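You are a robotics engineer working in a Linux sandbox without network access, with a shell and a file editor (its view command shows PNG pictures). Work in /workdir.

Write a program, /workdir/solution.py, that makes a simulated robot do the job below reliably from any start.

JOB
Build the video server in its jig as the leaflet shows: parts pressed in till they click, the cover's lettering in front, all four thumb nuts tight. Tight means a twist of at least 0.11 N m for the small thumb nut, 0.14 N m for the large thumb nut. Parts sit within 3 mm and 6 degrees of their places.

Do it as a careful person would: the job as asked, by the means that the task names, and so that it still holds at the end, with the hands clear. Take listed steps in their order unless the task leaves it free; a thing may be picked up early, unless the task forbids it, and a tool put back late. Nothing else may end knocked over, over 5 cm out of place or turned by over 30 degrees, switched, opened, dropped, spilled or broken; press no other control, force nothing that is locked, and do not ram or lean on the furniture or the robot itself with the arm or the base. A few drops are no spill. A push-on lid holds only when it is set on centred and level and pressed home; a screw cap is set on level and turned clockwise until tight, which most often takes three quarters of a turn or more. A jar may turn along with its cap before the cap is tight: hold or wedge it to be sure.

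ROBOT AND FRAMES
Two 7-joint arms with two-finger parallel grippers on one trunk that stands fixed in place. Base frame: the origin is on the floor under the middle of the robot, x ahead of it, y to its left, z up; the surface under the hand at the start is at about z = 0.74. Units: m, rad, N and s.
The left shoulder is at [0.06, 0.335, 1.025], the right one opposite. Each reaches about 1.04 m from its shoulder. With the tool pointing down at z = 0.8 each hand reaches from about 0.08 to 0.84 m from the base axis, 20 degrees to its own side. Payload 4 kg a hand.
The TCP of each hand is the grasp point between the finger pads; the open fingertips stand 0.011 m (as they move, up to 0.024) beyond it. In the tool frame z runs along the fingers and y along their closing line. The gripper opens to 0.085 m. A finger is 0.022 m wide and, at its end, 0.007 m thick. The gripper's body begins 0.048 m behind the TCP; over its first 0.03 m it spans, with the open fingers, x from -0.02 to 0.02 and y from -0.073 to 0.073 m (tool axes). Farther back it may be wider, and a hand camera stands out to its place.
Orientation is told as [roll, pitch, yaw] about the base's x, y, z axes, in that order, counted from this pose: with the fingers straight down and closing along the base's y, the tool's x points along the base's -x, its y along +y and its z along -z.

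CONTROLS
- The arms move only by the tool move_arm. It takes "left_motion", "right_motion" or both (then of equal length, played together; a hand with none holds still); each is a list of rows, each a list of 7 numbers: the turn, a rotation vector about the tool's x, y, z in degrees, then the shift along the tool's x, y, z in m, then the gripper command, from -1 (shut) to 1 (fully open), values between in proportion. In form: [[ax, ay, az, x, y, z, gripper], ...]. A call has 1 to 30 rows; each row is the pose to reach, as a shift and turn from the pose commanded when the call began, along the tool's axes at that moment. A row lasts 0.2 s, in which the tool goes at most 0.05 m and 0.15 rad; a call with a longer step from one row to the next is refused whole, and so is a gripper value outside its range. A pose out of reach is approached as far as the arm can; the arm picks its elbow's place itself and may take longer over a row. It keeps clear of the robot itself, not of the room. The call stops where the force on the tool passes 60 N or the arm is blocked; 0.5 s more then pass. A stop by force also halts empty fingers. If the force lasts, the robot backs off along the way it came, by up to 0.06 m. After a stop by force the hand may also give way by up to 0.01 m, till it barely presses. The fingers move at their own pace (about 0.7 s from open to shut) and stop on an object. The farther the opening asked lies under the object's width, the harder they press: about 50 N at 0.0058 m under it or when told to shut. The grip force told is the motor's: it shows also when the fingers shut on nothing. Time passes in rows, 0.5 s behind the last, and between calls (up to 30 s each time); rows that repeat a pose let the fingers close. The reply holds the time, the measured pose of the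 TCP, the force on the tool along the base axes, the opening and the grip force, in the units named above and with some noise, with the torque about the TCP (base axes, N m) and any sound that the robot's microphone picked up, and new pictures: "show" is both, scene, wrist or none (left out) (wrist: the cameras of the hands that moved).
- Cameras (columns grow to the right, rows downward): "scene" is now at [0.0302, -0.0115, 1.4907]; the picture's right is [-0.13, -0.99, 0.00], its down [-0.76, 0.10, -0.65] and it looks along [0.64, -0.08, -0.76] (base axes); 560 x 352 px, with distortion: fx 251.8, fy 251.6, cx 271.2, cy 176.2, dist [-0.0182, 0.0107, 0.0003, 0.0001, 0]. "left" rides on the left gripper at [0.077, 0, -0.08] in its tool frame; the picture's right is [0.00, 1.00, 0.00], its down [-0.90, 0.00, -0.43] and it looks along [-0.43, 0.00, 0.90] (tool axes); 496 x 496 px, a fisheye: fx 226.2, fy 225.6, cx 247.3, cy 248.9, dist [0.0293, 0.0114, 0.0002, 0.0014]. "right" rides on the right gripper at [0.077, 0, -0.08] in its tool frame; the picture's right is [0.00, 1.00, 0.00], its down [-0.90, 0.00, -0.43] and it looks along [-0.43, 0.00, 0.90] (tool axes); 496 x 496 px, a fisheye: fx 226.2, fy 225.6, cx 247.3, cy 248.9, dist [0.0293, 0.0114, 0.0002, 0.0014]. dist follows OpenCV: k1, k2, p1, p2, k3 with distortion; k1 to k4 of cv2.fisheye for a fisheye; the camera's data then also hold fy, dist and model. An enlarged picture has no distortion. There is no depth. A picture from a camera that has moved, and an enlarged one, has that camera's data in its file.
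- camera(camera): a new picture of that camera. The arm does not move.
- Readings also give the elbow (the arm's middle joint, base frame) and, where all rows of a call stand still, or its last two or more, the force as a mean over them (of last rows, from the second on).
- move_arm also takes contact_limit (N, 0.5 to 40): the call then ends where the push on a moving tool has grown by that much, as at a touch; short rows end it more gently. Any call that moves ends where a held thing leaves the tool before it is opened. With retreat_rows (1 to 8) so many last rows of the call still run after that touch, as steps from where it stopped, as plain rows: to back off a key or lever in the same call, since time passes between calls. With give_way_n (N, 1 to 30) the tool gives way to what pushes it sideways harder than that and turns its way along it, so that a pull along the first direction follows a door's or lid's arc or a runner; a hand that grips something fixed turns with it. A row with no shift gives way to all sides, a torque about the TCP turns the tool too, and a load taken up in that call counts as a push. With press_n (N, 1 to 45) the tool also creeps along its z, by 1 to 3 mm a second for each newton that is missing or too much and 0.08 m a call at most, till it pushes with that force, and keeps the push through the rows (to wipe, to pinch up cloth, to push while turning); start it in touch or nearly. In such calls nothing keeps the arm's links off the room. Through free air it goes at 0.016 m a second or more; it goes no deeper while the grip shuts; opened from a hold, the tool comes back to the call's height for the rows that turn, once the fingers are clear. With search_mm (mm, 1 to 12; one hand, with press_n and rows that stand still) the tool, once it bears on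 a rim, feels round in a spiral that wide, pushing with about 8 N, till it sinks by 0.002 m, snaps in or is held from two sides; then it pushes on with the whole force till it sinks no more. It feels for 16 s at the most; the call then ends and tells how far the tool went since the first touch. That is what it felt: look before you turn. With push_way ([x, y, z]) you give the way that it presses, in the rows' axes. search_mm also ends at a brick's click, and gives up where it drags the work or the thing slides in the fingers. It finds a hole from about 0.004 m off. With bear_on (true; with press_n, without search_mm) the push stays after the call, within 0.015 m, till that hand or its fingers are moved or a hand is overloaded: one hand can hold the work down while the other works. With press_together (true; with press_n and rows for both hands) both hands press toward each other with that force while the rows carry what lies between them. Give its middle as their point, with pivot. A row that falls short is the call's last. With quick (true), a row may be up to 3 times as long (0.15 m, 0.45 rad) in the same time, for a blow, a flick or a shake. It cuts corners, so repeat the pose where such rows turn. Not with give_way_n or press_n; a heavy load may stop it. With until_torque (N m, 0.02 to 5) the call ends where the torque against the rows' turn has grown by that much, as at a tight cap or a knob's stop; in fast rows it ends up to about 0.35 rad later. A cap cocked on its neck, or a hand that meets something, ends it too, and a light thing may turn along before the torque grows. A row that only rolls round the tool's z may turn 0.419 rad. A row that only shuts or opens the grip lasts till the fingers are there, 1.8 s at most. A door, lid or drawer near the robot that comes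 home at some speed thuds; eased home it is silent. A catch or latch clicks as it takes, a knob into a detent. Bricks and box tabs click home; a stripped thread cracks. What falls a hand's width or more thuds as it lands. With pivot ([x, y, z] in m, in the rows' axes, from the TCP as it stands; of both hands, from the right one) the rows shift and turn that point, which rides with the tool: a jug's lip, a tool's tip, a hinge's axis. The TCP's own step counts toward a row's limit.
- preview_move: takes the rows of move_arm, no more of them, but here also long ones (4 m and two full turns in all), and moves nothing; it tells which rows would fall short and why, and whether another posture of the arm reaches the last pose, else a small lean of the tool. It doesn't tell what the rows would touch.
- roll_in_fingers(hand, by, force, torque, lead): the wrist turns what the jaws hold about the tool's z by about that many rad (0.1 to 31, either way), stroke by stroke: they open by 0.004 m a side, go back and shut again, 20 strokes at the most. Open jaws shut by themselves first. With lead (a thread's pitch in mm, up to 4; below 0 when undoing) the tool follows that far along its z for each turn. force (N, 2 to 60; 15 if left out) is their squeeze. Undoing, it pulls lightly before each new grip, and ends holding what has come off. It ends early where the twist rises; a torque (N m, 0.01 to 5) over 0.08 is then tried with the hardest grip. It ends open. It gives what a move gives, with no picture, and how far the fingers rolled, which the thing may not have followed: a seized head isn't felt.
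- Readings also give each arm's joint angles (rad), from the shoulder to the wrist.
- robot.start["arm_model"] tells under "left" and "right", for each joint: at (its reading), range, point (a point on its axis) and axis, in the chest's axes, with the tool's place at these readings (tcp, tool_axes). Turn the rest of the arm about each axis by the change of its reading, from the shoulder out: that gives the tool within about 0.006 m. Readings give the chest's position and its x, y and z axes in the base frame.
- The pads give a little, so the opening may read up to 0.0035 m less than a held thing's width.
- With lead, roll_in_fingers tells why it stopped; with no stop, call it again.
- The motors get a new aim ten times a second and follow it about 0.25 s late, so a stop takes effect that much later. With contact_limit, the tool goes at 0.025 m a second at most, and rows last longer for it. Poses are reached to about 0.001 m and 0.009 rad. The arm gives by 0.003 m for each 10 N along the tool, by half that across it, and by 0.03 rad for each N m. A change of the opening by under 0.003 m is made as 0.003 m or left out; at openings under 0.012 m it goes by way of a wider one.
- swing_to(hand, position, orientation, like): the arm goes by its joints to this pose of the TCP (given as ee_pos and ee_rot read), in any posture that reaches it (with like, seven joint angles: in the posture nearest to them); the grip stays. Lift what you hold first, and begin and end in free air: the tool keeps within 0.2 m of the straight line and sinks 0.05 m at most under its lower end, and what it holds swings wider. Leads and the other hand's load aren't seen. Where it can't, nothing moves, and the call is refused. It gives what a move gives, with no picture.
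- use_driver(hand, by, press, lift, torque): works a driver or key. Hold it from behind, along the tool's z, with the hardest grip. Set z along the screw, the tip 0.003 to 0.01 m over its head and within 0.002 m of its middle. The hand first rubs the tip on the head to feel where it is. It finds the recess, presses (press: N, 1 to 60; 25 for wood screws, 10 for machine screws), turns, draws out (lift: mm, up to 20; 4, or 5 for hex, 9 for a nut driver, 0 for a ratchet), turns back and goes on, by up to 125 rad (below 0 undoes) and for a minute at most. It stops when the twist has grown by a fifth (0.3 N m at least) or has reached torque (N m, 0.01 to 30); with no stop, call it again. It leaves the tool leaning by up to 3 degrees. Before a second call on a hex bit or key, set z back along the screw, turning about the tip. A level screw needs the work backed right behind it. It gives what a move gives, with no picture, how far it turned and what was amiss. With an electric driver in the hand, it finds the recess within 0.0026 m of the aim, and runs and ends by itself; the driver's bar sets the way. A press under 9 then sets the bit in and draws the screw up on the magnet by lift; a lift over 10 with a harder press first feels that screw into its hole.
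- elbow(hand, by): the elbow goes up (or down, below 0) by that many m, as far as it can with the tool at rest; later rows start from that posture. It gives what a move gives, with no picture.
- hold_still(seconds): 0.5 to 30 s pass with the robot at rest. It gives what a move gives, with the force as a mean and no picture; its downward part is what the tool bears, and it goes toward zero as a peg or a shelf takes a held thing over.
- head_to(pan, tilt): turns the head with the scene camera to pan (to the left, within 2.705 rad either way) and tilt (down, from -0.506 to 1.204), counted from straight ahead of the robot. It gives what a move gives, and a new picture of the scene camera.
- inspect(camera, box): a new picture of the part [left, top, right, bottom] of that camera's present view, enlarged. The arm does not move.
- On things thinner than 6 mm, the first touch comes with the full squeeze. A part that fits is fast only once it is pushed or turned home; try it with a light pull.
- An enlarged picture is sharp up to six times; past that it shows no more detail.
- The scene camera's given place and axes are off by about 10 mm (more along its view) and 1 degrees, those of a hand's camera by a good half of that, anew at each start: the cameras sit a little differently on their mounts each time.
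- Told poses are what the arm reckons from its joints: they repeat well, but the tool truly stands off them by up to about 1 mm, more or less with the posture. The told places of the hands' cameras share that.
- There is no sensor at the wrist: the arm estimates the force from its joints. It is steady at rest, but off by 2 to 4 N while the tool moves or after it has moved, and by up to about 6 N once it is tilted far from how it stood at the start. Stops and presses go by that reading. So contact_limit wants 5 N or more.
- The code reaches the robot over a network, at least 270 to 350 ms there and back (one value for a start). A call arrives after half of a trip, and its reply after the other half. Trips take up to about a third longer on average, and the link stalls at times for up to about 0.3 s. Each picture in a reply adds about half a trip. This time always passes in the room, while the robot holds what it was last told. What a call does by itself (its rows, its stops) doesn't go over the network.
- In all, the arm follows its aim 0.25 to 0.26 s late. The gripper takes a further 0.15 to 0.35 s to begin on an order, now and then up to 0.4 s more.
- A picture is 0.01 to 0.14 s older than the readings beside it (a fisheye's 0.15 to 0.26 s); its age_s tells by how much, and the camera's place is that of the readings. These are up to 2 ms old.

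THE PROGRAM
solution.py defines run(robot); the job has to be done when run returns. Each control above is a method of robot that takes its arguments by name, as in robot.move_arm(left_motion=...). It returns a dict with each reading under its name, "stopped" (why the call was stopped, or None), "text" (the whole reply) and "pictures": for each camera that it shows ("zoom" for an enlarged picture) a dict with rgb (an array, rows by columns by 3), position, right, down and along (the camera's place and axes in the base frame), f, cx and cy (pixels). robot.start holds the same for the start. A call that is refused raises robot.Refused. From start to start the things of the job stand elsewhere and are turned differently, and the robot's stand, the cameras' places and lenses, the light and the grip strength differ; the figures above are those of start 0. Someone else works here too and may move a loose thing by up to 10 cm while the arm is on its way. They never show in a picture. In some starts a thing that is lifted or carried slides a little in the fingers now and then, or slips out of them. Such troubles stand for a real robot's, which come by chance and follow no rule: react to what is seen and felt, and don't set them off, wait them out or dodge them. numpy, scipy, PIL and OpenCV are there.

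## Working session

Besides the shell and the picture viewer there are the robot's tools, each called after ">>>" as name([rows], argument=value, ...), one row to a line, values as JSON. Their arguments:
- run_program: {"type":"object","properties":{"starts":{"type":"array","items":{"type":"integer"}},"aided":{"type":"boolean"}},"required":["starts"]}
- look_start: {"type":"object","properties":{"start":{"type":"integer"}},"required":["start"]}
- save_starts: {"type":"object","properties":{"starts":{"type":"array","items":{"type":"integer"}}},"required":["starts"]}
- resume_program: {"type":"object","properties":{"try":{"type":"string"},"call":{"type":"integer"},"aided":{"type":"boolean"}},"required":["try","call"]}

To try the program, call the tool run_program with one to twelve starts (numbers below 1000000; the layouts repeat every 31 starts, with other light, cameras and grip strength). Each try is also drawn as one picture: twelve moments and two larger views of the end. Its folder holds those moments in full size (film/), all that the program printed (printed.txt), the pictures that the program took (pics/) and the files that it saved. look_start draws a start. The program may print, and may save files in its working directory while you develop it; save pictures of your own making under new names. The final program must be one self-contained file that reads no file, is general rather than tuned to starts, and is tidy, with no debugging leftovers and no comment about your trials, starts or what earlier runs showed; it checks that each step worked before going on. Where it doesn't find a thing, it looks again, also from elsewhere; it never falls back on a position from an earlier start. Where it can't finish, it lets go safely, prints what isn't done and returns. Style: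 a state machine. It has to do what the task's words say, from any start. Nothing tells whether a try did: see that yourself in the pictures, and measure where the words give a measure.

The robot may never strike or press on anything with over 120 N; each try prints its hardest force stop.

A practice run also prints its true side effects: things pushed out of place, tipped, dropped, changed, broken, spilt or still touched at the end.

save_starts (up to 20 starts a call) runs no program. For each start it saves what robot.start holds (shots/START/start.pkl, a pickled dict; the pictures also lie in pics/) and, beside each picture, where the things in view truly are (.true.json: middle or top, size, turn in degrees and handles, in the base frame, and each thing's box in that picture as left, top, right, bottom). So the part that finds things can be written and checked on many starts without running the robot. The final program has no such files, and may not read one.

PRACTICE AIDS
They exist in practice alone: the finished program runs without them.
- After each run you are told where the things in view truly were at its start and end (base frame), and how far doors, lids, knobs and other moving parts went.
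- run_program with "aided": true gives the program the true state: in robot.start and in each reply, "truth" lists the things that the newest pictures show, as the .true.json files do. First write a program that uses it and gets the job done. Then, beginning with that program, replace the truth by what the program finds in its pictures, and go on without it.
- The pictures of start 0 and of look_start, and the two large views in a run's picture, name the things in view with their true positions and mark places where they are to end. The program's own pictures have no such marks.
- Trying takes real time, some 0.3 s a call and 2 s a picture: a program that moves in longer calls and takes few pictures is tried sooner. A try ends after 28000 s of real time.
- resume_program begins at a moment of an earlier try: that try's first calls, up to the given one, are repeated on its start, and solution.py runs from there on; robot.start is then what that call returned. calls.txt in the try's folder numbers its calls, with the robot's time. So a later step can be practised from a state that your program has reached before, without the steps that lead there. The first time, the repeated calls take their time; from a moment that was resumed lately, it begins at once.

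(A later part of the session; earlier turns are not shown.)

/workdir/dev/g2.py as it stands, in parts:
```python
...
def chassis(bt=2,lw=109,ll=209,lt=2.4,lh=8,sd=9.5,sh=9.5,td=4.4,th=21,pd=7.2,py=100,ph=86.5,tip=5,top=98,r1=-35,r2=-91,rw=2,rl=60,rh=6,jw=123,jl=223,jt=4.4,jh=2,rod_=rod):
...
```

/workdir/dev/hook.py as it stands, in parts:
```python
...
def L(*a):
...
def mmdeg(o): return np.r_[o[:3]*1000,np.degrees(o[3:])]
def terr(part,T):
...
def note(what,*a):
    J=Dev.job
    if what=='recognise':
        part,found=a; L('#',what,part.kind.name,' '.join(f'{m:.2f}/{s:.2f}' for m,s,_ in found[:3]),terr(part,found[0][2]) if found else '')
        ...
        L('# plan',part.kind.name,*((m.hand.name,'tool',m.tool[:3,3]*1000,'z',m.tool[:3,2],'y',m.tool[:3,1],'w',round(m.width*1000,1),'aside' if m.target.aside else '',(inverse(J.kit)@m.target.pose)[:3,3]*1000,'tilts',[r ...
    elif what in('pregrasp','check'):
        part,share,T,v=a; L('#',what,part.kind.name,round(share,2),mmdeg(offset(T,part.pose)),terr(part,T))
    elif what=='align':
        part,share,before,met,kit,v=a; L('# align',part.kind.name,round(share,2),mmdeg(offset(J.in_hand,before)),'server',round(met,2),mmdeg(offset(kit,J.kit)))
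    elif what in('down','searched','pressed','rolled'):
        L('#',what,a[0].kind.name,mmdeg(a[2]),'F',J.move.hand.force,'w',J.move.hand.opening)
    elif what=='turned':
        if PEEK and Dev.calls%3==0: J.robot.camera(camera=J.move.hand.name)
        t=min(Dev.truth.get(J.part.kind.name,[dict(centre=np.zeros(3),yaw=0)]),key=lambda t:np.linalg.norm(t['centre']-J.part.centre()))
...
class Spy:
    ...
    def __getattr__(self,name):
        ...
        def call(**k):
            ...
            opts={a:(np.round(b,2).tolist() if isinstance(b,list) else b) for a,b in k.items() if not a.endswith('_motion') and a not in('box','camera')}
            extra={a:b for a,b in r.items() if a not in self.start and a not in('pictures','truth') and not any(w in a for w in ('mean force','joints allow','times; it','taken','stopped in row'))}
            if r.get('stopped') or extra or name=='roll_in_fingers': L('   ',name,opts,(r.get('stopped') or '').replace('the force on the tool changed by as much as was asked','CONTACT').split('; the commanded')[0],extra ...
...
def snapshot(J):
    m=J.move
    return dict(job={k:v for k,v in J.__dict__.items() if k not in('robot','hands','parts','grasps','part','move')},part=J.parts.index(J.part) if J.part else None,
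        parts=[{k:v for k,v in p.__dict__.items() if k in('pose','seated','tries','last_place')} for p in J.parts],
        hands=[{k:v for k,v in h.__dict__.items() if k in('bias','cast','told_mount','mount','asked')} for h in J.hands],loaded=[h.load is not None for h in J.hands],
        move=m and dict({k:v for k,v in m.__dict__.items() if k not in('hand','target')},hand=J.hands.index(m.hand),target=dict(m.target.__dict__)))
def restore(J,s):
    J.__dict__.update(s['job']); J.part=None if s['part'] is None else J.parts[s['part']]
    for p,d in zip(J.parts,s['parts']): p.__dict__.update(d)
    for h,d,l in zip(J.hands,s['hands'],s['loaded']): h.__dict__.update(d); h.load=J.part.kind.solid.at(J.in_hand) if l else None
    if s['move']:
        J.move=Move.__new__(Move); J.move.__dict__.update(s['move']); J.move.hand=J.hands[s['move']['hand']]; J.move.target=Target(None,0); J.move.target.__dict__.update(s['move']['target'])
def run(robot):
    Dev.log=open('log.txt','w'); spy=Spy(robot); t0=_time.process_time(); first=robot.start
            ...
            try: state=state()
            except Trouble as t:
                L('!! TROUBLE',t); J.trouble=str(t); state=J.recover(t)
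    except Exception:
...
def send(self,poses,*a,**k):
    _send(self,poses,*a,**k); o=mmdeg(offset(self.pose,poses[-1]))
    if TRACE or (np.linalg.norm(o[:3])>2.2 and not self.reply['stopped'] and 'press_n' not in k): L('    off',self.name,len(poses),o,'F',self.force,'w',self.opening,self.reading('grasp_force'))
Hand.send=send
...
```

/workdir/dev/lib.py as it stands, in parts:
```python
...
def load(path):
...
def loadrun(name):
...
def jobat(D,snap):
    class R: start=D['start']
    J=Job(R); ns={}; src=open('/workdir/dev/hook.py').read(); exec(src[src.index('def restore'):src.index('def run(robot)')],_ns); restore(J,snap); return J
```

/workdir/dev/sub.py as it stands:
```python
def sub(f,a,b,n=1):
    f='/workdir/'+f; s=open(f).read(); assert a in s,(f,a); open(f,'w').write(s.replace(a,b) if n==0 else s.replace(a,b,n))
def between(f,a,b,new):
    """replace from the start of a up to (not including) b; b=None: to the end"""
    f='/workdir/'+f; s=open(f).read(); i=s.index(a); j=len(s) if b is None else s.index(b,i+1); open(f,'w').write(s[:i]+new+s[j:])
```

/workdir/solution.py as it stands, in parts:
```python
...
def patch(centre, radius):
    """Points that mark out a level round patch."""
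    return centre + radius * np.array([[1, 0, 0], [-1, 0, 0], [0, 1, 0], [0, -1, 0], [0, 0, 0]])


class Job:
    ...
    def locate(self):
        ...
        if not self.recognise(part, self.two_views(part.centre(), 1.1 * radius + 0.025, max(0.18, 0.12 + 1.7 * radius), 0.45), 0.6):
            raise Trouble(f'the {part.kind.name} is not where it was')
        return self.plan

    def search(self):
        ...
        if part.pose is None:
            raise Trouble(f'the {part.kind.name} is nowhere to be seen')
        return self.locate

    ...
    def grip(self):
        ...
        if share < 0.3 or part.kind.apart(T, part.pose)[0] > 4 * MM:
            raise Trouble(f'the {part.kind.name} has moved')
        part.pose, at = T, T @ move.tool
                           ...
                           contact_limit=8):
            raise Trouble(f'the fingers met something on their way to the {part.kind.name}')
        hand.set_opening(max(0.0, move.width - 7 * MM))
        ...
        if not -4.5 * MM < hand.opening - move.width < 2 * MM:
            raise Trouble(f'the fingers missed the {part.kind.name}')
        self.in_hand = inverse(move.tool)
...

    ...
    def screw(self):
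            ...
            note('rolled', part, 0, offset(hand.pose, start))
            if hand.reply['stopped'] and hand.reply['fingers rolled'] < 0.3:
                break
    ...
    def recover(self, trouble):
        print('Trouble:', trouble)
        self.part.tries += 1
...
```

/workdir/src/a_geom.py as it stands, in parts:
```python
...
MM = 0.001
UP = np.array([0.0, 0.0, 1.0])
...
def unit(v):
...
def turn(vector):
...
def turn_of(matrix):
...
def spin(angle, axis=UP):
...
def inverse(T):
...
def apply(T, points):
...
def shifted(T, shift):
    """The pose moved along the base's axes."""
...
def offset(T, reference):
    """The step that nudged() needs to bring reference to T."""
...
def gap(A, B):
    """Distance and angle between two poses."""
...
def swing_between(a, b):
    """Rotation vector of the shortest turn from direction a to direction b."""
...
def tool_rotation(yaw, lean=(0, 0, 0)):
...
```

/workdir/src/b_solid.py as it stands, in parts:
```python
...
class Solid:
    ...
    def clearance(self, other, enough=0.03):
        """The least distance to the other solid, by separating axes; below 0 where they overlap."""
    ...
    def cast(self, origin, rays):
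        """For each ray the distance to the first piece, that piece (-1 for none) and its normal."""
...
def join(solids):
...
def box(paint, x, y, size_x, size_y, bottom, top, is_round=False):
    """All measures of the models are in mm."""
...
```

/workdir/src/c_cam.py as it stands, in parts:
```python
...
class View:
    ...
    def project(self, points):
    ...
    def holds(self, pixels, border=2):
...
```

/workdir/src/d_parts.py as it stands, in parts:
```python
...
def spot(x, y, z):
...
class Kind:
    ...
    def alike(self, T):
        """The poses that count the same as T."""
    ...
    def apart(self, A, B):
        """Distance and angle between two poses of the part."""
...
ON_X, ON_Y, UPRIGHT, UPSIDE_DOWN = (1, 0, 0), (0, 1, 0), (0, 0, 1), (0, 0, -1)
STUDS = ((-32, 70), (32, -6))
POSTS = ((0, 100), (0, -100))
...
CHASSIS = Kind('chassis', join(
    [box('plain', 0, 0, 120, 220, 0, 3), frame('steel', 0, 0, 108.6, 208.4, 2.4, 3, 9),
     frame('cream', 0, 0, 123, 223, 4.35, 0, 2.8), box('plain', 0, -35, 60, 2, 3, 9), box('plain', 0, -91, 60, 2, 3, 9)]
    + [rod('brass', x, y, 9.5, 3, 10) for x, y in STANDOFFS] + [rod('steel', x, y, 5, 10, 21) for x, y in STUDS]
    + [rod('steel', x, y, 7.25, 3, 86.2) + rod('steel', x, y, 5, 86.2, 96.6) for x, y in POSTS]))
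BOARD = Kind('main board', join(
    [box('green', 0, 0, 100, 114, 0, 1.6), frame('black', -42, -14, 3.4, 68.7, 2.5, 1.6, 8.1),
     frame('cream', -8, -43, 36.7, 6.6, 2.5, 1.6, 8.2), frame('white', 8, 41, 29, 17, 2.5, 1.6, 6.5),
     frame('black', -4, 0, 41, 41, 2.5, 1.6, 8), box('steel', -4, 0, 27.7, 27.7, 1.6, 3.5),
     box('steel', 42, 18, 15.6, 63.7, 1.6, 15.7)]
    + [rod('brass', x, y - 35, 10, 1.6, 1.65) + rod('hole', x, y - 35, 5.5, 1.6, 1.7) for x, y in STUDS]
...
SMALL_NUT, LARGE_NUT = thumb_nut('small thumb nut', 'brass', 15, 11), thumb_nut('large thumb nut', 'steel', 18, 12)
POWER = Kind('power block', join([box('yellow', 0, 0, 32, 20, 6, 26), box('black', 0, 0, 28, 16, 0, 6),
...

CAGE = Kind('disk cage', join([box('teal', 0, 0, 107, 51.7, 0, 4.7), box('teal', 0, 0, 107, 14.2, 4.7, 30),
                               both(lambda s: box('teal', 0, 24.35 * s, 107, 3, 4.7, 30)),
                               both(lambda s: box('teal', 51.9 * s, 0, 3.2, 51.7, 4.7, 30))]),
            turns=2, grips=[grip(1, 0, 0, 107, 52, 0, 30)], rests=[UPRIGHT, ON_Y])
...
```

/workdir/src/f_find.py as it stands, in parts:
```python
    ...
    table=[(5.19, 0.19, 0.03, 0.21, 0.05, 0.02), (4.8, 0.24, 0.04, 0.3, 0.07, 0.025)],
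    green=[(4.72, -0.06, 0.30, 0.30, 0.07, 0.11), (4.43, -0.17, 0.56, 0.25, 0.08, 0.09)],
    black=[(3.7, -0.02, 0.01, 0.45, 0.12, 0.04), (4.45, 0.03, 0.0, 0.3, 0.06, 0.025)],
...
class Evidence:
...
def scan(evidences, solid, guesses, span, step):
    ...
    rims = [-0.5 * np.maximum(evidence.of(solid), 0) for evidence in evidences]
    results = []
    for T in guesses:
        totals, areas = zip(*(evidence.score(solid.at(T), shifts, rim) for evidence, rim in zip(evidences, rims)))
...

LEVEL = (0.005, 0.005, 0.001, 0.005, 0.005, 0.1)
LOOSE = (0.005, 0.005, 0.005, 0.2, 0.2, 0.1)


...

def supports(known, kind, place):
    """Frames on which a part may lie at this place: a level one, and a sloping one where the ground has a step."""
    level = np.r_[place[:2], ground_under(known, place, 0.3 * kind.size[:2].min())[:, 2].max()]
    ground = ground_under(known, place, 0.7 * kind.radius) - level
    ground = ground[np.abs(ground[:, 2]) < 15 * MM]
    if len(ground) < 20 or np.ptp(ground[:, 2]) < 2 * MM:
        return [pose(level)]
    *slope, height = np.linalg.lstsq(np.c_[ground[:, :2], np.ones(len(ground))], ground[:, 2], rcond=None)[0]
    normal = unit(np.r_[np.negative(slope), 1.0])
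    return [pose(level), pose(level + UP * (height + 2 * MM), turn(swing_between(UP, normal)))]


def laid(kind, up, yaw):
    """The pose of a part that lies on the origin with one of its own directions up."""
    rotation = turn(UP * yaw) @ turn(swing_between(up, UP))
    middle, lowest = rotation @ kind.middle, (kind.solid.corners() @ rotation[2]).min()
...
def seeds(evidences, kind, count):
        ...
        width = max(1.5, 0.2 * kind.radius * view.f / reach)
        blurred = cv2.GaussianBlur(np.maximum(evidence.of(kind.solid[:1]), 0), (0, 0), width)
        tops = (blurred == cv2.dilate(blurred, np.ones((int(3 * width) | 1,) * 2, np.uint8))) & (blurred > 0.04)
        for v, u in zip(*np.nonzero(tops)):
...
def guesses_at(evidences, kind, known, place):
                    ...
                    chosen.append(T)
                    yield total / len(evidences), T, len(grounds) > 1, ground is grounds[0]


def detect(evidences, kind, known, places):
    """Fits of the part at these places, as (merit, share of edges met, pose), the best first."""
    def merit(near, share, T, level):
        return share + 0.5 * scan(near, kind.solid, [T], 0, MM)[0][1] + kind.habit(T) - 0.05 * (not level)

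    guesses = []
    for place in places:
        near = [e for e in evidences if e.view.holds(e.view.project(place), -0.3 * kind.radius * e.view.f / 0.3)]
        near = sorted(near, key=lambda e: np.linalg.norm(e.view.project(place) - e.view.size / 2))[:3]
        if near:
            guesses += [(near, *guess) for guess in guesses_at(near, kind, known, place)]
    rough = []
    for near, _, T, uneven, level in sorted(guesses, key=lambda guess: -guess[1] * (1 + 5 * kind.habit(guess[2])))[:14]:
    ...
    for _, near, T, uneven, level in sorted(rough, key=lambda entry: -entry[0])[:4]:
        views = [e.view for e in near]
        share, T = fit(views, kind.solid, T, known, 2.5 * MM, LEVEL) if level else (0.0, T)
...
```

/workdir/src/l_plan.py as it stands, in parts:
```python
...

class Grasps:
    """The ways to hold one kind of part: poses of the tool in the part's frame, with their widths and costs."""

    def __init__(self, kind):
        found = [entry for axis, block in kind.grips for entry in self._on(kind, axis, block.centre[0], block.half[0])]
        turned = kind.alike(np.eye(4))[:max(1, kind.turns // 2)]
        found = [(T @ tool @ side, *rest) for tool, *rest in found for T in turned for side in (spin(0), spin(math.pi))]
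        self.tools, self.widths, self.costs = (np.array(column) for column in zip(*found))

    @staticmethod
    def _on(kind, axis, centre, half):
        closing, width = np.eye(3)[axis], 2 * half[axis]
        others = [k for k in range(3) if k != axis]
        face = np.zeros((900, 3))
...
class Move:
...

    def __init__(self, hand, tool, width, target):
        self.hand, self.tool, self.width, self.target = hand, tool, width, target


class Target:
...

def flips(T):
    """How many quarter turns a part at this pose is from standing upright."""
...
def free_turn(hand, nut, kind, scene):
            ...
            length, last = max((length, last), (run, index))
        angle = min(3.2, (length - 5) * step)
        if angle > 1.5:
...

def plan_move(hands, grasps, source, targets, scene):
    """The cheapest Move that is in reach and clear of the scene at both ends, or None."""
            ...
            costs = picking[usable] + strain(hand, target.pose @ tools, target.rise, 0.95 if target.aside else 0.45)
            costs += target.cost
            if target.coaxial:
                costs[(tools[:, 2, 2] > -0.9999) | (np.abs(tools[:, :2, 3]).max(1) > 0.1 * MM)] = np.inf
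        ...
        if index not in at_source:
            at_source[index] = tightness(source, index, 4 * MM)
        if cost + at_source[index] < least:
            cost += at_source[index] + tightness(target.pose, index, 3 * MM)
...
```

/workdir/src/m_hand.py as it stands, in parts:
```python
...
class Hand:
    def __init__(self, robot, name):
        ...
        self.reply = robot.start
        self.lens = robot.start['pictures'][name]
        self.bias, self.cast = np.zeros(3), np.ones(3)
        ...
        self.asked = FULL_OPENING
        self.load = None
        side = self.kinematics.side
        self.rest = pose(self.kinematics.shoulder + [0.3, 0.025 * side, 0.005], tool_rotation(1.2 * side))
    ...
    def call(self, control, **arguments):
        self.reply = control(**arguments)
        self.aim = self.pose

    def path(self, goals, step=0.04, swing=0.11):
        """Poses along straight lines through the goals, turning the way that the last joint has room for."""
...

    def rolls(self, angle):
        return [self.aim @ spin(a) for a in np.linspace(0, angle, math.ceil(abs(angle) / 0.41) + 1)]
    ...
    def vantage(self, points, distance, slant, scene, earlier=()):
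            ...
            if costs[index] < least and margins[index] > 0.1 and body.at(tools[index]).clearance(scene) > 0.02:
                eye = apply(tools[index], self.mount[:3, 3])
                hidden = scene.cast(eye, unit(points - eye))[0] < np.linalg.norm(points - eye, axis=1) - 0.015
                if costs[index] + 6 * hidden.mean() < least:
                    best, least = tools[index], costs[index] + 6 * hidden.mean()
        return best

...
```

View /workdir/v/a.png

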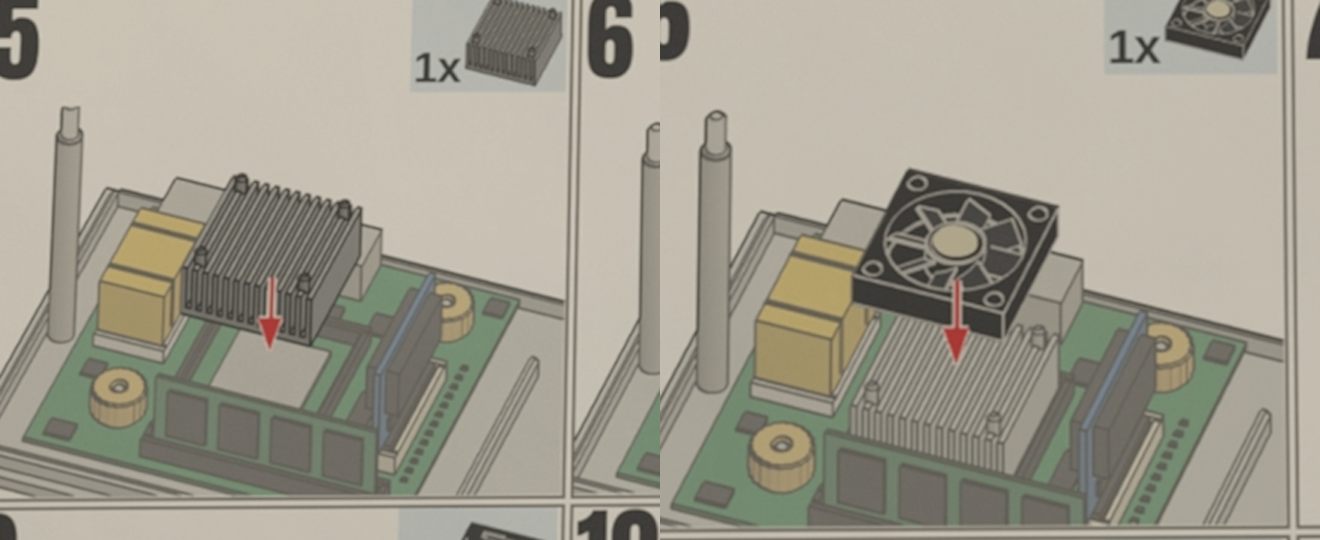

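```bash
cd /workdir && cp -r src dev/src_022 && cat > dev/p.py <<'E'
exec(open('/workdir/dev/sub.py').read())
# ---- models
sub('src/d_parts.py',"[box('plain', 0, 0, 120, 220, 0, 3), frame","[box('plain', 0, 0, 120, 220, 0, 3.3), frame")
sub('src/d_parts.py',"box('teal', 0, 0, 107, 51.7, 0, 4.7), box('teal', 0, 0, 107, 14.2, 4.7, 30)","box('teal', 0, 0, 107, 51.7, 0, 4), box('teal', 0, 0, 107, 14.2, 4, 30)")
sub('src/d_parts.py',"107, 3, 4.7, 30","107, 3, 4, 30")
sub('src/d_parts.py',"3.2, 51.7, 4.7, 30","3.2, 51.7, 4, 30")
# ---- finding
sub('src/f_find.py',"(4.43, -0.17, 0.56, 0.25, 0.08, 0.09)],","(4.43, -0.17, 0.56, 0.25, 0.08, 0.09),\n           (4.1, -0.18, 0.36, 0.25, 0.08, 0.09)],")
between('src/f_find.py','def supports(','def laid(','''def supports(known, kind, place):
    """Frames on which a part may lie at this place: level ones, and a sloping one where the ground has a step."""
    level = np.r_[place[:2], ground_under(known, place, 0.3 * kind.size[:2].min())[:, 2].max()]
    ground = ground_under(known, place, 0.7 * kind.radius) - level
    ground = ground[np.abs(ground[:, 2]) < 15 * MM]
    if len(ground) < 20 or np.ptp(ground[:, 2]) < 2 * MM:
        return [pose(level)]
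    *slope, height = np.linalg.lstsq(np.c_[ground[:, :2], np.ones(len(ground))], ground[:, 2], rcond=None)[0]
    normal = unit(np.r_[np.negative(slope), 1.0])
    usual = np.median(ground[:, 2])
    return ([pose(level)] + [pose(level + UP * usual)] * int(abs(usual) > 3 * MM)
            + [pose(level + UP * (height + 2 * MM), turn(swing_between(UP, normal)))])


''')
sub('src/f_find.py',"""        blurred = cv2.GaussianBlur(np.maximum(evidence.of(kind.solid[:1]), 0), (0, 0), width)
""","""        shown = np.maximum(evidence.of(kind.solid[:1]), 0) + 0.3 * np.maximum(evidence.of(kind.solid), 0)
        blurred = cv2.GaussianBlur(shown, (0, 0), width)
""")
sub('src/f_find.py',"len(grounds) > 1, ground is grounds[0]","len(grounds) > 1, ground[2, 2] == 1")
sub('src/f_find.py','''def detect(evidences, kind, known, places):
    """Fits of the part at these places, as (merit, share of edges met, pose), the best first."""
''','''def detect(evidences, kind, known, expected=None):
    """Fits of the part, where it is expected and where its colours show: (merit, share of edges met, pose),
    the best first."""
    def facing(place):
        near = [e for e in evidences if e.view.holds(e.view.project(place), -kind.radius * e.view.f)]
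        return sorted(near, key=lambda e: np.linalg.norm(e.view.project(place) - e.view.size / 2))[:3]

''')
between('src/f_find.py','    guesses = []\n    for place in places:','    rough = []','''    guesses = []
    for place in seeds(evidences, kind, 6):
        near = facing(place)
        if near:
            guesses += [(near, *guess) for guess in guesses_at(near, kind, known, place)]
''')
between('src/f_find.py','    results = []\n    for _, near, T, uneven, level in sorted(rough',"        views = [e.view for e in near]",'''    starts = [entry[1:] for entry in sorted(rough, key=lambda entry: -entry[0])[:4]]
    if expected is not None and facing(apply(expected, kind.middle)):
        starts.append((facing(apply(expected, kind.middle)), expected, True, True))
    results = []
    for near, T, uneven, level in starts:
''')
# ---- planning
between('src/l_plan.py','class Grasps:','    @staticmethod','''class Grasps:
    """The ways to hold one kind of part: poses of the tool in the part's frame, with their widths and costs.

    A grasp on thin edges is not firm: the part may swing in it."""

    def __init__(self, kind):
        found = [(*entry, block.half.min() > MM) for axis, block in kind.grips
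                 for entry in self._on(kind, axis, block.centre[0], block.half[0])]
        turned = kind.alike(np.eye(4))[:max(1, kind.turns // 2)]
        found = [(T @ tool @ side, *rest) for tool, *rest in found for T in turned for side in (spin(0), spin(math.pi))]
        self.tools, self.widths, self.costs, self.firm = (np.array(column) for column in zip(*found))

''')
sub('src/l_plan.py','''    def __init__(self, hand, tool, width, target):
        self.hand, self.tool, self.width, self.target = hand, tool, width, target
''','''    def __init__(self, hand, tool, width, target):
        self.hand, self.tool, self.width, self.target = hand, tool, width, target
        self.in_hand, self.share, self.setbacks = inverse(tool), 0.0, 0
''')
sub('src/l_plan.py','''def flips(T):''','''def hidden_share(eye, points, scene):
    return (scene.cast(eye, unit(points - eye))[0] < np.linalg.norm(points - eye, axis=1) - 0.015).mean()


def flips(T):''')
sub('src/l_plan.py','''            costs += target.cost
''','''            costs += target.cost + np.where(grasps.firm[usable] | target.aside, 0, np.inf)
''')
sub('src/l_plan.py','''            at_source[index] = tightness(source, index, 4 * MM)
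''','''            eye = apply(source @ grasps.tools[index], hand.mount[:3, 3]) + 0.025 * UP
            hidden = hidden_share(eye, source[None, :3, 3] + 0.01 * UP, scene)
            at_source[index] = tightness(source, index, 4 * MM) + 0.6 * hidden
''')
sub('src/l_plan.py','''def plan_move(''','''def thumb_pose(hand, part, scene):
    """Where the shut fingertips bear on the middle of a part, their seam across its length; or None."""
    middle = part.centre()
    top = np.r_[middle[:2], ground_under(part.solid(), middle, 2 * MM)[:, 2].max() + tip_depth(0)]
    length = part.pose[:3, part.kind.size[:2].argmax()]
    tools = np.array([pose(top, tool_rotation(yaw)) for yaw in np.arange(24) * math.pi / 12])
    rooms = np.array([gripper(0.0).at(shifted(tool, -4 * MM * UP)).clearance(scene, 8 * MM) for tool in tools])
    costs = (strain(hand, tools, 0.02, 1.0) + np.abs(tools[:, :3, 0] @ length) + 3 * MM / np.maximum(rooms, 1e-6)
             + 0.05 * np.abs(hand.kinematics.joints(tools)[2][:, 1] - hand.reading('joint angles')[6]))
    return tools[costs.argmin()] if costs.min() < 5 else None


def plan_move(''')
sub('src/l_plan.py',"angle = min(3.2, (length - 5) * step)","angle = min(4.9, (length - 5) * step)")
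# ---- hand
sub('src/m_hand.py',"        self.load = None\n        side","        self.load, self.clicks = None, 0\n        side")
sub('src/m_hand.py','''        self.reply = control(**arguments)
        self.aim = self.pose
''','''        self.reply = control(**arguments)
        self.aim = self.pose
        self.clicks += any(sound in str(self.reply.get('heard')) for sound in ('snap', 'click'))
''')
sub('src/m_hand.py','''    def rolls(self, angle):''','''    def push(self, force, rows=5, **options):
        """Presses straight down. The aim leans toward the shoulder, since the arm gives the other way under load."""
        way = unit(0.2 * unit((self.kinematics.shoulder - self.aim[:3, 3]) * [1, 1, 0]) - UP)
        self.send([self.aim] * rows, press_n=force, push_way=(way @ self.aim[:3, :3]).tolist(), **options)

    def click_in(self, forces):
        """Presses harder and harder till something clicks or slides, then eases off. Returns whether it clicked."""
        clicks, start = self.clicks, self.pose
        for force in forces:
            self.push(force)
            note('pressed', self, force, offset(self.pose, start))
            if self.clicks > clicks or (start - self.pose)[2, 3] > 7 * MM:
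                break
        self.push(5, 3)
        note('pressed', self, 5, offset(self.pose, start))
        return self.clicks > clicks

    def rolls(self, angle):''')
sub('src/m_hand.py','''                eye = apply(tools[index], self.mount[:3, 3])
                hidden = scene.cast(eye, unit(points - eye))[0] < np.linalg.norm(points - eye, axis=1) - 0.015
                if costs[index] + 6 * hidden.mean() < least:
                    best, least = tools[index], costs[index] + 6 * hidden.mean()
''','''                cost = costs[index] + 6 * hidden_share(apply(tools[index], self.mount[:3, 3]), points, scene)
                if cost < least:
                    best, least = tools[index], cost
''')
E
python3 dev/p.py && cat > src/p_job.py <<'E'


# ---------------------------------------------------------------- the job

THREAD, PITCH = 5 * MM, 0.8 * MM
HOVER = 20 * MM
PLAINEST_FIRST = (COVER, BOARD, CAGE, DISK, POWER, CARD, FAN, SINK, MEMORY, LARGE_NUT, SMALL_NUT)
SURVEY_SPOTS = ((10, 170), (160, 90), (160, 290), (0, 310))
OUTER_SPOTS = ((0, 0), (-170, 90), (-170, 290), (-30, 460), (140, 460))
EMPTY_HEIGHTS, CARRYING_HEIGHTS = (0.13, 0.17, 0.09, 0.06), (0.03, 0.05, 0.07, 0.1, 0.13, 0.17)
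MOST_SETBACKS = 10


class Part:
    """One part of the kit and its seat in the chassis.

    Coming down, it first meets the server at entry above the seat, and is surely in its guide below catch.
    It is fast once it has clicked or has been tightened, and seated once that has been checked by eye."""

    def __init__(self, kind, x, y, z, entry, catch, clicks=True, twist=None):
        self.kind, self.seat, self.entry, self.catch = kind, spot(x, y, z), entry * MM, catch * MM
        self.clicks, self.twist = clicks and not twist, twist
        self.pose = self.last_place = None
        self.fast = self.seated = self.worked = False
        self.setbacks = 0

    def solid(self):
        return self.kind.solid.at(self.pose)

    def centre(self):
        return apply(self.pose, self.kind.middle)


def leaflet():
    return ([Part(BOARD, 0, 35, 10, 12, 2.5, clicks=False)]
            + [Part(SMALL_NUT, x, y, 11.6, 10.4, 7.5, twist=0.11) for x, y in STUDS[::-1]]
            + [Part(POWER, 8, 76, 11.6, 4.9, 3.7), Part(CARD, -8, -8, 11.6, 6.6, 5.3),
               Part(MEMORY, -42, 21, 11.6, 6.5, 4.8), Part(SINK, -4, 35, 13.5, 4.5, 2.6),
               Part(FAN, -4, 35, 33.5, 5, 3.2), Part(CAGE, 0, -63, 3.6, 5.4, 3.2),
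               Part(DISK, 0, -78, 7.7, 26, 5), Part(DISK, 0, -48, 7.7, 26, 5),
               Part(COVER, 0, 0, 3.3, 95, 2.5, clicks=False)]
            + [Part(LARGE_NUT, x, y, 89, 9, 7, twist=0.14) for x, y in POSTS])


def patch(centre, radius):
    """Points that mark out a level round patch."""
    return centre + radius * np.array([[1, 0, 0], [-1, 0, 0], [0, 1, 0], [0, -1, 0], [0, 0, 0]])


class Job:
    """The state machine. Each state returns the next one, or raises Trouble, which leads to recover()."""

    def __init__(self, robot):
        self.robot = robot
        self.hands = [Hand(robot, 'right'), Hand(robot, 'left')]
        self.hand = self.hands[0]
        self.parts = leaflet()
        self.grasps = functools.lru_cache(None)(Grasps)
        self.kit = self.part = self.move = self.trouble = None
        self.false_starts = 0

    def run(self):
        state = self.set_up
        while state:
            try:
                state = state()
            except (Trouble, self.robot.Refused) as trouble:
                self.trouble, state = trouble, self.recover

    # what is known

    def server(self):
        return join([CHASSIS.solid] + [part.kind.solid.at(part.seat) for part in self.parts if part.seated])

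    def surroundings(self, without=None):
        loose = [part.solid() for part in self.parts
                 if part.pose is not None and not part.seated and part is not without]
        return join([FIXTURES.at(self.kit)] + loose)

    def scene(self, without=None):
        return self.surroundings(without) + self.server().at(self.kit)

    def on_kit(self, x, y):
        return apply(self.kit, np.array([x, y, 0]) * MM)

    def in_seat(self, part):
        """Whether the part stands in its seat or in the guide to it."""
        seat = self.kit @ part.seat
        shift = part.centre() - apply(seat, part.kind.middle)
        angle = math.acos(min(1.0, part.pose[2, 2])) if part.twist else part.kind.apart(part.pose, seat)[1]
        height = 2 * MM if part.fast else part.catch + MM
        return np.linalg.norm(shift[:2]) < 2.5 * MM and -3 * MM < shift[2] < height and angle < 0.09

    def holding(self):
        width = self.move.width
        return self.hand.load is not None and self.hand.opening > max(0.3 * width, width - 4.5 * MM)

    # getting about and looking

    def travel(self, hand, goal):
        """Brings this hand to the goal, the other one out of the way first."""
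        if hand is not self.hand:
            self.go(self.hand.rest)
            self.hand = hand
        self.go(goal)

    def go(self, goal):
        hand = self.hand
        scene, heights = (self.scene(self.part), CARRYING_HEIGHTS) if hand.load else (self.scene(), EMPTY_HEIGHTS)
        path = hand.route(goal, scene, self.kit[2, 3] + np.array(heights))
        if path is None:
            raise Trouble('there is no clear way for the hand')
        if not hand.follow(path):
            raise Trouble(f'the hand did not get through: {hand.reply["stopped"]}')

    def views_of(self, centre, radius, distance, slant, count=1):
        """Pictures of a patch by the nearer hand, each from another side."""
        hand = min(self.hands, key=lambda hand: np.linalg.norm(centre - hand.kinematics.shoulder))
        points, views = patch(centre, radius), []
        for _ in range(count):
            vantage = hand.vantage(points, distance, slant, self.scene(self.part), views)
            if vantage is not None:
                self.travel(hand, vantage)
                views.append(hand.look(points, 0.0))
        return views

    def recognise(self, part, views, least_merit):
        known = self.scene(part)
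        found = detect([Evidence(view, known + view.hand) for view in views], part.kind, known, part.pose)
        note('recognise', part, found)
        part.pose = found[0][2] if found and found[0][0] > least_merit else None
        if part.pose is not None:
            part.last_place = part.centre()
        return part.pose is not None

    def feel_floor(self, kit):
        """The level of the chassis as the fingertips feel it."""
        hand, floor = self.hand, 2 * CHASSIS.solid.half[0, 2]
        hand.asked = 0.0
        touch = kit @ pose([0, -0.055, floor + tip_depth(0)], tool_rotation(-math.pi / 2))
        self.go(shifted(touch, 8 * MM * UP))
        hand.move(shifted(touch, -8 * MM * UP), step=MM, contact_limit=6)
        touched, level = hand.reply['stopped'], hand.pose[2, 3] - tip_depth(0) - floor
        note('touch', level, hand.force)
        hand.move(shifted(touch, 20 * MM * UP))
        hand.asked = FULL_OPENING
        return level if touched else None

    def measure_in_hand(self, view):
        """Finds where the part sits in the fingers, farther afield if it seems to have slid."""
        part, move, scene = self.part, self.move, self.scene(self.part)
        tips = view.tool @ pose([0, 0, tip_depth(move.width) - 5 * MM])
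        expected = view.tool @ move.in_hand
        share, T = fit([view], part.kind.solid, expected, scene, 3 * MM, HELD, tips)
        if share < 0.85 * move.share:
            slides = [shifted(expected, slide * MM * way) for way in (UP, tips[:3, 0]) for slide in (-8, -4, 4)]
            slides += [tips @ spin(angle, ON_Y) @ inverse(tips) @ expected for angle in (-0.25, -0.1, 0, 0.1, 0.25)]
            slid = max((fit([view], part.kind.solid, U, scene, 4 * MM, SLID, tips) for U in slides), key=lambda f: f[0])
            note('slid', share, slid[0], offset(slid[1], expected) * 1000)
            if slid[0] > share + 0.1:
                share, T = slid
        note('in hand', part, share, T, expected)
        move.in_hand = inverse(view.tool) @ T
        self.hand.load = part.kind.solid.at(move.in_hand)

    def release(self, play, rise):
        hand = self.hand
        hand.set_opening(min(FULL_OPENING, self.move.width + 2 * play))
        hand.load = self.move = None
        hand.move(hand.kinematics.within_reach(shifted(hand.pose, rise * UP)), step=0.015)

    # states

    def set_up(self):
        for hand in self.hands:
            hand.move(hand.rest)
        reply = self.robot.head_to(pan=-0.12 + 0.2 * math.sin(2 * self.false_starts), tilt=0.87)
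        self.kit = find_kit(reply['pictures']['scene'])
        note('kit', self.kit)
        if self.kit is None:
            raise Trouble('the kit is not in view')
        return self.tune_cameras

    def tune_cameras(self):
        for hand in self.hands:
            views, hand.bias = [], np.zeros(3)
            for goal in tuning_poses(hand, self.kit):
                self.travel(hand, goal)
                views.append(hand.look(apply(self.kit, patch(np.zeros(3), 0.125) * [0.7, 1, 1]), 0.02))
            hand.cast = np.median([colour_cast(view, paints_seen(view, self.scene() + view.hand), 'mat')
                                   for view in views], 0)
            for view in views:
                view.cast = hand.cast
            _, kit, share = tune(views, hand.told_mount, self.kit)
            note('tuned', hand.name, kit, share)
            if share < 0.5:
                raise Trouble('the chassis is not where it seemed to be')
            hand.mount, kit, share = tune(views, hand.told_mount, kit, self.feel_floor(kit))
            note('tuned', hand.name, kit, share)
            if hand is self.hands[0]:
                self.kit = kit
            hand.bias = (self.kit - kit)[:3, 3]
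            hand.aim = hand.pose
        return self.survey

    def survey(self):
        """Finds all loose parts."""
        sides = self.hand.kinematics.side * np.array([1, -1])
        views = [view for side in sides for x, y in SURVEY_SPOTS
                 for view in self.views_of(self.on_kit(x, side * y), 0.13, 0.31, 0.3)]
        for kind in PLAINEST_FIRST:
            for part in self.parts:
                if part.kind is kind and not part.seated:
                    self.recognise(part, views, 0.45)
        return self.choose

    def choose(self):
        self.part = next((part for part in self.parts if not part.seated), None)
        return self.locate if self.part else self.finish

    def locate(self):
        """Measures the part from close by."""
        part, radius = self.part, self.part.kind.radius
        if part.setbacks > MOST_SETBACKS:
            return self.finish
        if part.pose is None:
            return self.search
        views = self.views_of(part.centre(), 1.1 * radius + 0.025, max(0.18, 0.12 + 1.7 * radius), 0.45, 2)
        if not self.recognise(part, views, 0.6):
            raise Trouble(f'the {part.kind.name} is not where it was')
        if self.in_seat(part):
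            return self.secure
        part.fast = False
        return self.plan

    def search(self):
        """Looks for the part round its last place, then farther and farther off."""
        part = self.part
        last = self.kit[:3, 3] if part.last_place is None else part.last_place
        if self.recognise(part, self.views_of(last, 0.12 + 0.5 * part.kind.radius, 0.3, 0.3, 2), 0.5):
            return self.locate
        places = {(x, side * y) for x, y in SURVEY_SPOTS + OUTER_SPOTS for side in (1, -1)}
        for x, y in sorted(places, key=lambda place: np.linalg.norm(self.on_kit(*place) - last)):
            if self.recognise(part, self.views_of(self.on_kit(x, y), 0.13, 0.31, 0.3, 2), 0.6):
                return self.locate
        part.setbacks += 2
        raise Trouble(f'the {part.kind.name} is nowhere to be seen')

    def plan(self):
        """Chooses a grasp that takes the part to its seat or, failing that, to a better place on the way."""
        part = self.part
        thread = THREAD if part.twist else 0.0
        targets = [Target(shifted(T, thread * UP), part.entry - thread + HOVER, coaxial=part.twist is not None)
                   for T in part.kind.alike(self.kit @ part.seat)]
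        grasps, scene = self.grasps(part.kind), self.scene(part)
        self.move = (plan_move(self.hands, grasps, part.pose, targets, scene) or plan_move(
            self.hands, grasps, part.pose, places_aside(part.kind, part.pose, self.kit, scene), scene))
        note('plan', part, self.move)
        if self.move is None:
            raise Trouble(f'there is no way to hold the {part.kind.name}')
        return self.grip

    def grip(self):
        part, move, hand = self.part, self.move, self.move.hand
        scene, at = self.scene(part), part.pose @ move.tool
        openings = [min(FULL_OPENING, move.width + 2 * play * MM) for play in (10, 7, 4)]
        hand.asked = next((o for o in openings if gripper(o).at(at).clearance(scene) > 4 * MM), openings[-1])
        corners = part.solid().corners()
        rise = corners[:, 2].max() - gripper(hand.asked).at(at).corners()[:, 2].min() + 12 * MM
        self.travel(hand, hand.kinematics.within_reach(shifted(at, rise * UP)))
        if hidden_share(apply(hand.pose, hand.mount[:3, 3]), corners, scene) < 0.6:
            view = hand.look(corners, 0.2)
            move.share, T = fit([view], part.kind.solid, part.pose, scene, 3 * MM, LYING)
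            note('pregrasp', part, move.share, T, view)
            if move.share < 0.35 or part.kind.apart(T, part.pose)[0] > 4 * MM:
                raise Trouble(f'the {part.kind.name} has moved')
            part.pose, at = T, T @ move.tool
        path = hand.path([shifted(at, rise * UP), at], 4 * MM)
        hand.follow([hand.kinematics.within_reach(T) for T in path], contact_limit=8)
        if gap(hand.pose, at)[0] > 3 * MM:
            raise Trouble(f'the fingers met something on their way to the {part.kind.name}')
        hand.set_opening(0.0)
        note('gripped', part, hand.opening, move.width, hand.reading('grasp_force'))
        move.in_hand = shifted(move.in_hand, (at - hand.pose)[:3, 3] @ at[:3, :3] * [1, 0, 1])
        hand.load = part.kind.solid.at(move.in_hand)
        if not self.holding() or hand.opening > move.width + 2.5 * MM:
            hand.load = None
            raise Trouble(f'the fingers missed the {part.kind.name}')
        if not hand.move(hand.kinematics.within_reach(shifted(at, 12 * MM * UP)), step=4 * MM):
            raise Trouble(f'the {part.kind.name} did not come up')
        return self.align

    def align(self):
        """Carries the part over its target, and measures both in one picture."""
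        part, move, hand, target = self.part, self.move, self.hand, self.move.target
        self.go(hand.kinematics.within_reach(shifted(target.pose @ inverse(move.in_hand), target.rise * UP)))
        solids = hand.load.at(hand.pose) + part.kind.solid.at(target.pose)
        view = hand.look(np.r_[solids.corners(), patch(target.pose[:3, 3], 0.04)], 0.05)
        self.measure_in_hand(view)
        if target.aside:
            return self.set_aside
        share, kit = fit([view], self.server(), self.kit, self.surroundings(part) + hand.load.at(view.tool), 3 * MM,
                         IN_JIG, target.pose)
        note('server', share, kit)
        if share > 0.35:
            target.pose, self.kit = kit @ inverse(self.kit) @ target.pose, kit
        return self.insert

    def lower(self, free):
        """Lowers the part toward its target till it touches, slowly from this height on. Returns the tool's goal."""
        hand, target = self.hand, self.move.target
        home = target.pose @ inverse(self.move.in_hand)
        hand.settle(shifted(home, max(free + 8 * MM, (hand.pose - home)[2, 3] - 12 * MM) * UP))
        hand.move(shifted(home, -6 * MM * UP), step=2.5 * MM, contact_limit=7)
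        note('down', self.part, offset(hand.pose, home))
        if not self.holding():
            raise Trouble(f'the {self.part.kind.name} left the fingers')
        return home

    def set_aside(self):
        part, target = self.part, self.move.target
        home = self.lower(0.0)
        part.pose = shifted(target.pose, (self.hand.pose - home)[:3, 3] * [1, 1, 0])
        self.release(6 * MM, 45 * MM)
        return self.locate

    def insert(self):
        """Lowers the part into its guide, feeling round if it meets the rim, and presses it as the grip allows."""
        part, hand, target = self.part, self.hand, self.move.target
        home = self.lower(target.rise - HOVER)
        level = home[2, 3] - (THREAD if part.twist else 0.0)
        if hand.pose[2, 3] - level > part.catch:
            hand.push(12, 3, search_mm=4)
            note('searched', part, offset(hand.pose, home))
            if hand.pose[2, 3] - level > part.catch + (4 * MM if hand.reply['stopped'] else 0.0):
                raise Trouble(f'the {part.kind.name} does not go into its place')
            hand.push(5, 3)
        hold = min(45, hand.reading('grasp_force'))
        if part.clicks:
            part.fast = hand.click_in([force for force in (14, 24, 34) if force < hold - 4] + [hold])
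        elif not part.twist:
            part.fast = hand.pose[2, 3] - level < part.catch
        part.pose, part.worked = target.pose, False
        self.release(2.5 * MM, 25 * MM)
        return self.check

    def check(self):
        """A look at the part in its seat. If that leaves a doubt, it is measured afresh."""
        part = self.part
        view = self.hand.look(np.r_[part.solid().corners(), patch(part.centre(), 0.04)], 0.05)
        share, T = fit([view], part.kind.solid, part.pose, self.scene(part), 3 * MM, GUIDED)
        note('check', part, share, T, view)
        part.pose = T
        if share < 0.45 or not self.in_seat(part):
            raise Trouble(f'the {part.kind.name} does not seem to be in its place')
        return self.secure

    def secure(self):
        part = self.part
        if part.fast:
            part.seated = True
            return self.choose
        return self.screw if part.twist else self.press

    def press(self):
        """Pushes the part home with the shut fingertips."""
        part, hand = self.part, self.hand
        touch = thumb_pose(hand, part, self.scene(part))
        if touch is None:
            raise Trouble(f'there is no room to press the {part.kind.name}')
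        hand.asked = 0.0
        self.go(shifted(touch, 14 * MM * UP))
        hand.settle(shifted(touch, 6 * MM * UP))
        hand.move(shifted(touch, -8 * MM * UP), step=2 * MM, contact_limit=6)
        note('down', part, offset(hand.pose, touch))
        clicked = hand.click_in((15, 27, 37, 45, 45) if part.clicks else (20,))
        height = (hand.pose - touch + part.pose - self.kit @ part.seat)[2, 3]
        hand.move(shifted(hand.pose, 35 * MM * UP), step=0.015)
        part.fast = clicked or height < 1.5 * MM and (part.worked or not part.clicks)
        part.pose, part.worked = shifted(part.pose, (self.kit @ part.seat - part.pose)[2, 3] * UP), True
        if not part.fast:
            raise Trouble(f'the {part.kind.name} did not click')
        return self.check

    def screw(self):
        """Runs the nut down with a light grip, then tightens it till the twist stops the fingers twice."""
        part, hand = self.part, self.hand
        width = 2 * part.kind.grips[0][1].half[0, 1]
        part.pose = pose(np.r_[part.pose[:2, 3], (self.kit @ part.seat)[2, 3]])
        start, angle = free_turn(hand, part.pose, part.kind, self.scene(part))
        note('stroke', start, angle)
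        if angle < 0.8:
            raise Trouble(f'there is no room to turn the {part.kind.name}')
        hand.asked = width + 6 * MM
        self.go(shifted(start, 16 * MM * UP))
        hand.settle(shifted(start, 12 * MM * UP))
        hand.move(start, step=3 * MM, contact_limit=8)
        hand.settle(start)
        if not part.worked:
            part.worked, run_down = True, 2 * math.pi * THREAD / PITCH - 4
            count = math.ceil(run_down / angle)
            for _ in range(count):
                hand.stroke(run_down / count, width - 2.5 * MM, width + 6 * MM)
                note('turned', offset(hand.pose, start)[:3] * 1000, hand.force)
        stops, rolled = 0, 0.0
        while not part.fast and rolled < 2 * math.pi * THREAD / PITCH / 2 and stops < 5:
            hand.call(self.robot.roll_in_fingers, hand=hand.name, by=min(angle, 3.2), lead=PITCH / MM,
                      torque=2 * part.twist)
            note('rolled', part, offset(hand.pose, start))
            stopped = 'twist' in str(hand.reply['stopped'])
            stops, rolled = (stops + 1) * stopped, rolled + max(1.0, hand.reply['fingers rolled'])
            part.fast = stops > 1 and hand.reply['fingers rolled'] < 0.3
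            if not part.fast:
                hand.roll(turn_of(inverse(hand.aim) @ start)[2])
        hand.move(shifted(hand.aim, 25 * MM * UP), step=0.01)
        if not part.fast:
            raise Trouble(f'the {part.kind.name} did not get tight')
        return self.check

    def recover(self):
        print('Trouble:', self.trouble)
        part, move, hand = self.part, self.move, self.hand
        if part is None:
            self.false_starts += 1
            return self.set_up if self.false_starts < 4 else self.finish
        part.setbacks += 1
        if move is not None and self.holding():
            move.setbacks += 1
            hand.move(hand.kinematics.within_reach(shifted(hand.pose, 15 * MM * UP)), step=5 * MM)
            if move.setbacks == 2:
                move.target = Target(part.pose, 25 * MM, aside=True)
            if move.setbacks < 4:
                return self.align
            hand.move(shifted(hand.pose, -0.2 * UP), step=5 * MM, contact_limit=6)
        if hand.load is not None:
            part.pose, part.last_place = None, np.r_[hand.pose[:2, 3], self.kit[2, 3]]
        if move is not None and move.hand is hand:
            self.release(4 * MM, 30 * MM)
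        self.move = None
        return self.survey if part.setbacks % 4 == 0 else self.locate

    def finish(self):
        undone = [part.kind.name for part in self.parts if not part.seated]
        print('Not done: ' + ', '.join(undone) if undone else 'The server is built.')
        hand = self.hand
        path = None if self.kit is None else hand.route(hand.rest, self.scene(), self.kit[2, 3] + np.array(EMPTY_HEIGHTS))
        hand.follow(path or [])


def run(robot):
    Job(robot).run()
E
cat > dev/p.py <<'E'
exec(open('/workdir/dev/sub.py').read())
sub('src/f_find.py','''LEVEL = (0.005, 0.005, 0.001, 0.005, 0.005, 0.1)
LOOSE = (0.005, 0.005, 0.005, 0.2, 0.2, 0.1)
''','''# How far a thing may be from where it is expected: spreads of its shifts and of its turns.
LEVEL = (0.005, 0.005, 0.001, 0.005, 0.005, 0.1)
LOOSE = (0.005, 0.005, 0.005, 0.2, 0.2, 0.1)
LYING = (0.002, 0.002, 0.0004, 0.005, 0.005, 0.03)
HELD = (0.001, 0.0004, 0.0005, 0.004, 0.01, 0.004)
SLID = (0.003, 0.0004, 0.003, 0.004, 0.1, 0.004)
GUIDED = (0.001, 0.001, 0.003, 0.02, 0.02, 0.02)
IN_JIG = (0.001, 0.001, 0.0005, 0.002, 0.002, 0.005)
''')
between('dev/hook.py',"    elif what=='align':","    elif what=='turned':",'''    elif what=='in hand':
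        part,share,T,exp=a; o=offset(T,exp); R=J.hand.pose[:3,:3]; L('# in hand',part.kind.name,round(share,2),mmdeg(np.r_[o[:3]@R,o[3:]@R]),terr(part,T))
    elif what=='server':
        L('# server',round(a[0],2),mmdeg(offset(a[1],J.kit)))
    elif what=='pressed':
        h=a[0]; L('# pressed',a[1],mmdeg(a[2]),'F',h.force,'w',h.opening)
    elif what in('down','searched','rolled'):
        L('#',what,a[0].kind.name,mmdeg(a[1]),'F',J.hand.force,'w',J.hand.opening)
''')
sub('dev/hook.py',"J.robot.camera(camera=J.move.hand.name)","J.robot.camera(camera=J.hand.name)")
sub('dev/hook.py',"if k not in('robot','hands','parts','grasps','part','move')},","if k not in('robot','hands','hand','parts','grasps','part','move','trouble')},hand=J.hands.index(J.hand),")
sub('dev/hook.py',"if k in('pose','seated','tries','last_place')}","if k in('pose','seated','fast','worked','setbacks','last_place')}")
between('dev/hook.py',"def restore(J,s):","def run(robot):",'''def restore(J,s):
    J.__dict__.update(s['job']); J.part=None if s['part'] is None else J.parts[s['part']]; J.hand=J.hands[s.get('hand',1)]
    for p,d in zip(J.parts,s['parts']): p.__dict__.update(d)
    if s['move']:
        J.move=Move.__new__(Move); J.move.__dict__.update(s['move']); J.move.hand=J.hands[s['move']['hand']]; J.move.target=Target(None,0); J.move.target.__dict__.update(s['move']['target'])
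    for h,d,l in zip(J.hands,s['hands'],s['loaded']): h.__dict__.update(d); h.load=J.part.kind.solid.at(J.move.in_hand) if l and 'hand' in s else None
''')
sub('dev/hook.py',"""            except Trouble as t:
                L('!! TROUBLE',t); J.trouble=str(t); state=J.recover(t)""","""            except (Trouble,robot.Refused) as t:
                L('!! TROUBLE',t); J.trouble=t; state=J.recover""")
sub('dev/hook.py',"if a not in self.start and a not in('pictures','truth') and not any(w in a for w in ('mean force','joints allow','times; it','taken','stopped in row'))}","if a not in self.start and a not in('pictures','truth') and not any(w in a for w in ('mean force','joints allow','times; it','taken','stopped in row','head'))}")
E
python3 dev/p.py
cat > dev/t.py <<'E'
exec(open('/workdir/dev/lib.py').read())
V,D=loadrun('022_start19')
for calls in ((271,273),(293,295),(297,299),(301,303)):
    vs=[v for v in V if v.call in calls]
    J=jobat(D,vs[-1].o['snap']); J.parts[3].kind,J.parts[4].kind=CARD,POWER; J.parts[3].seat,J.parts[4].seat=J.parts[4].seat,J.parts[3].seat; part=J.part
    known=J.scene(part); t=time.time()
    f=detect([Evidence(v,known+v.hand) for v in vs],MEMORY,known,None)
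    print(calls,[(round(m,2),round(s,2),np.round(apply(T,MEMORY.middle)*1000,1).tolist()) for m,s,T in f[:3]],round(time.time()-t,1))
E
python3 dev/t.py; cat dev/d4.py | head -40
```

```text
(271, 273) [(np.float64(0.92), 0.68, [634.8, 110.6, 762.8]), (np.float64(0.9), 0.67, [634.8, 110.6, 762.8]), (np.float64(0.85), 0.67, [634.8, 110.6, 762.8])] 1.8
(293, 295) [(np.float64(0.88), 0.69, [634.7, 110.6, 762.8]), (np.float64(0.87), 0.68, [634.6, 110.8, 763.0]), (np.float64(0.86), 0.67, [635.3, 110.8, 762.7])] 1.7
(297, 299) [(np.float64(0.77), 0.62, [635.0, 109.6, 762.1]), (np.float64(0.73), 0.62, [635.1, 109.6, 761.3]), (np.float64(-0.14), 0.27, [626.1, 110.3, 755.9])] 1.1
(301, 303) [(np.float64(0.85), 0.63, [634.7, 110.6, 762.2]), (np.float64(0.82), 0.63, [635.0, 110.9, 761.9]), (np.float64(-0.18), 0.11, [626.3, 68.6, 763.8])] 1.4
from lib import *
D=pickle.load(open('dev/tones.pkl','rb')); D['steel']=np.r_[D['steel'],D['plain'][:len(D['steel'])//3]]
K=dict(mat=1,table=1,green=2,black=2,hole=1,cream=1,white=1,brass=3,yellow=2,blue=2,teal=2,steel=2)
rng=np.random.default_rng(0); floor=np.array([0.15,0.045,0.02])
for p,k in K.items():
    a=D[p].astype(float); best=None
    for rep in range(6):
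        mu=a[rng.integers(len(a),size=k)]; sd=np.tile(a.std(0),(k,1)); w=np.ones(k)/k
        for it in range(40):
            l=np.exp(-0.5*(((a[:,None]-mu)/sd)**2).sum(2))/sd.prod(1)*w/15.7; tot=l.sum(1)+0.05*0.3
            r=l/tot[:,None]; n=r.sum(0)+1e-9; w=n/n.sum(); mu=r.T@a/n[:,None]; sd=np.sqrt(np.einsum('nk,nkd->kd',r,(a[:,None]-mu)**2)/n[:,None]+1e-5)
        if best is None or np.log(tot).sum()>best[0]: best=(np.log(tot).sum(),mu,sd,w,r.sum()/len(a))
    _,mu,sd,w,inl=best; sd=np.sqrt((1.15*sd)**2+floor**2)
    print(f"    {p}=["+', '.join('('+', '.join(f'{x:.2f}' for x in (*m,*s))+')' for m,s in zip(mu,sd))+'],  #',w.round(2),round(inl,2))
```

```bash
cd /workdir && python3 dev/build.py --limit 2400 && python3 -m pyflakes solution.py 2>&1 | head; python3 -c "import ast;ast.parse(open('/workdir/solution.py').read())"; nproc
```

```text
python3.13: No module named pyflakes
2
```

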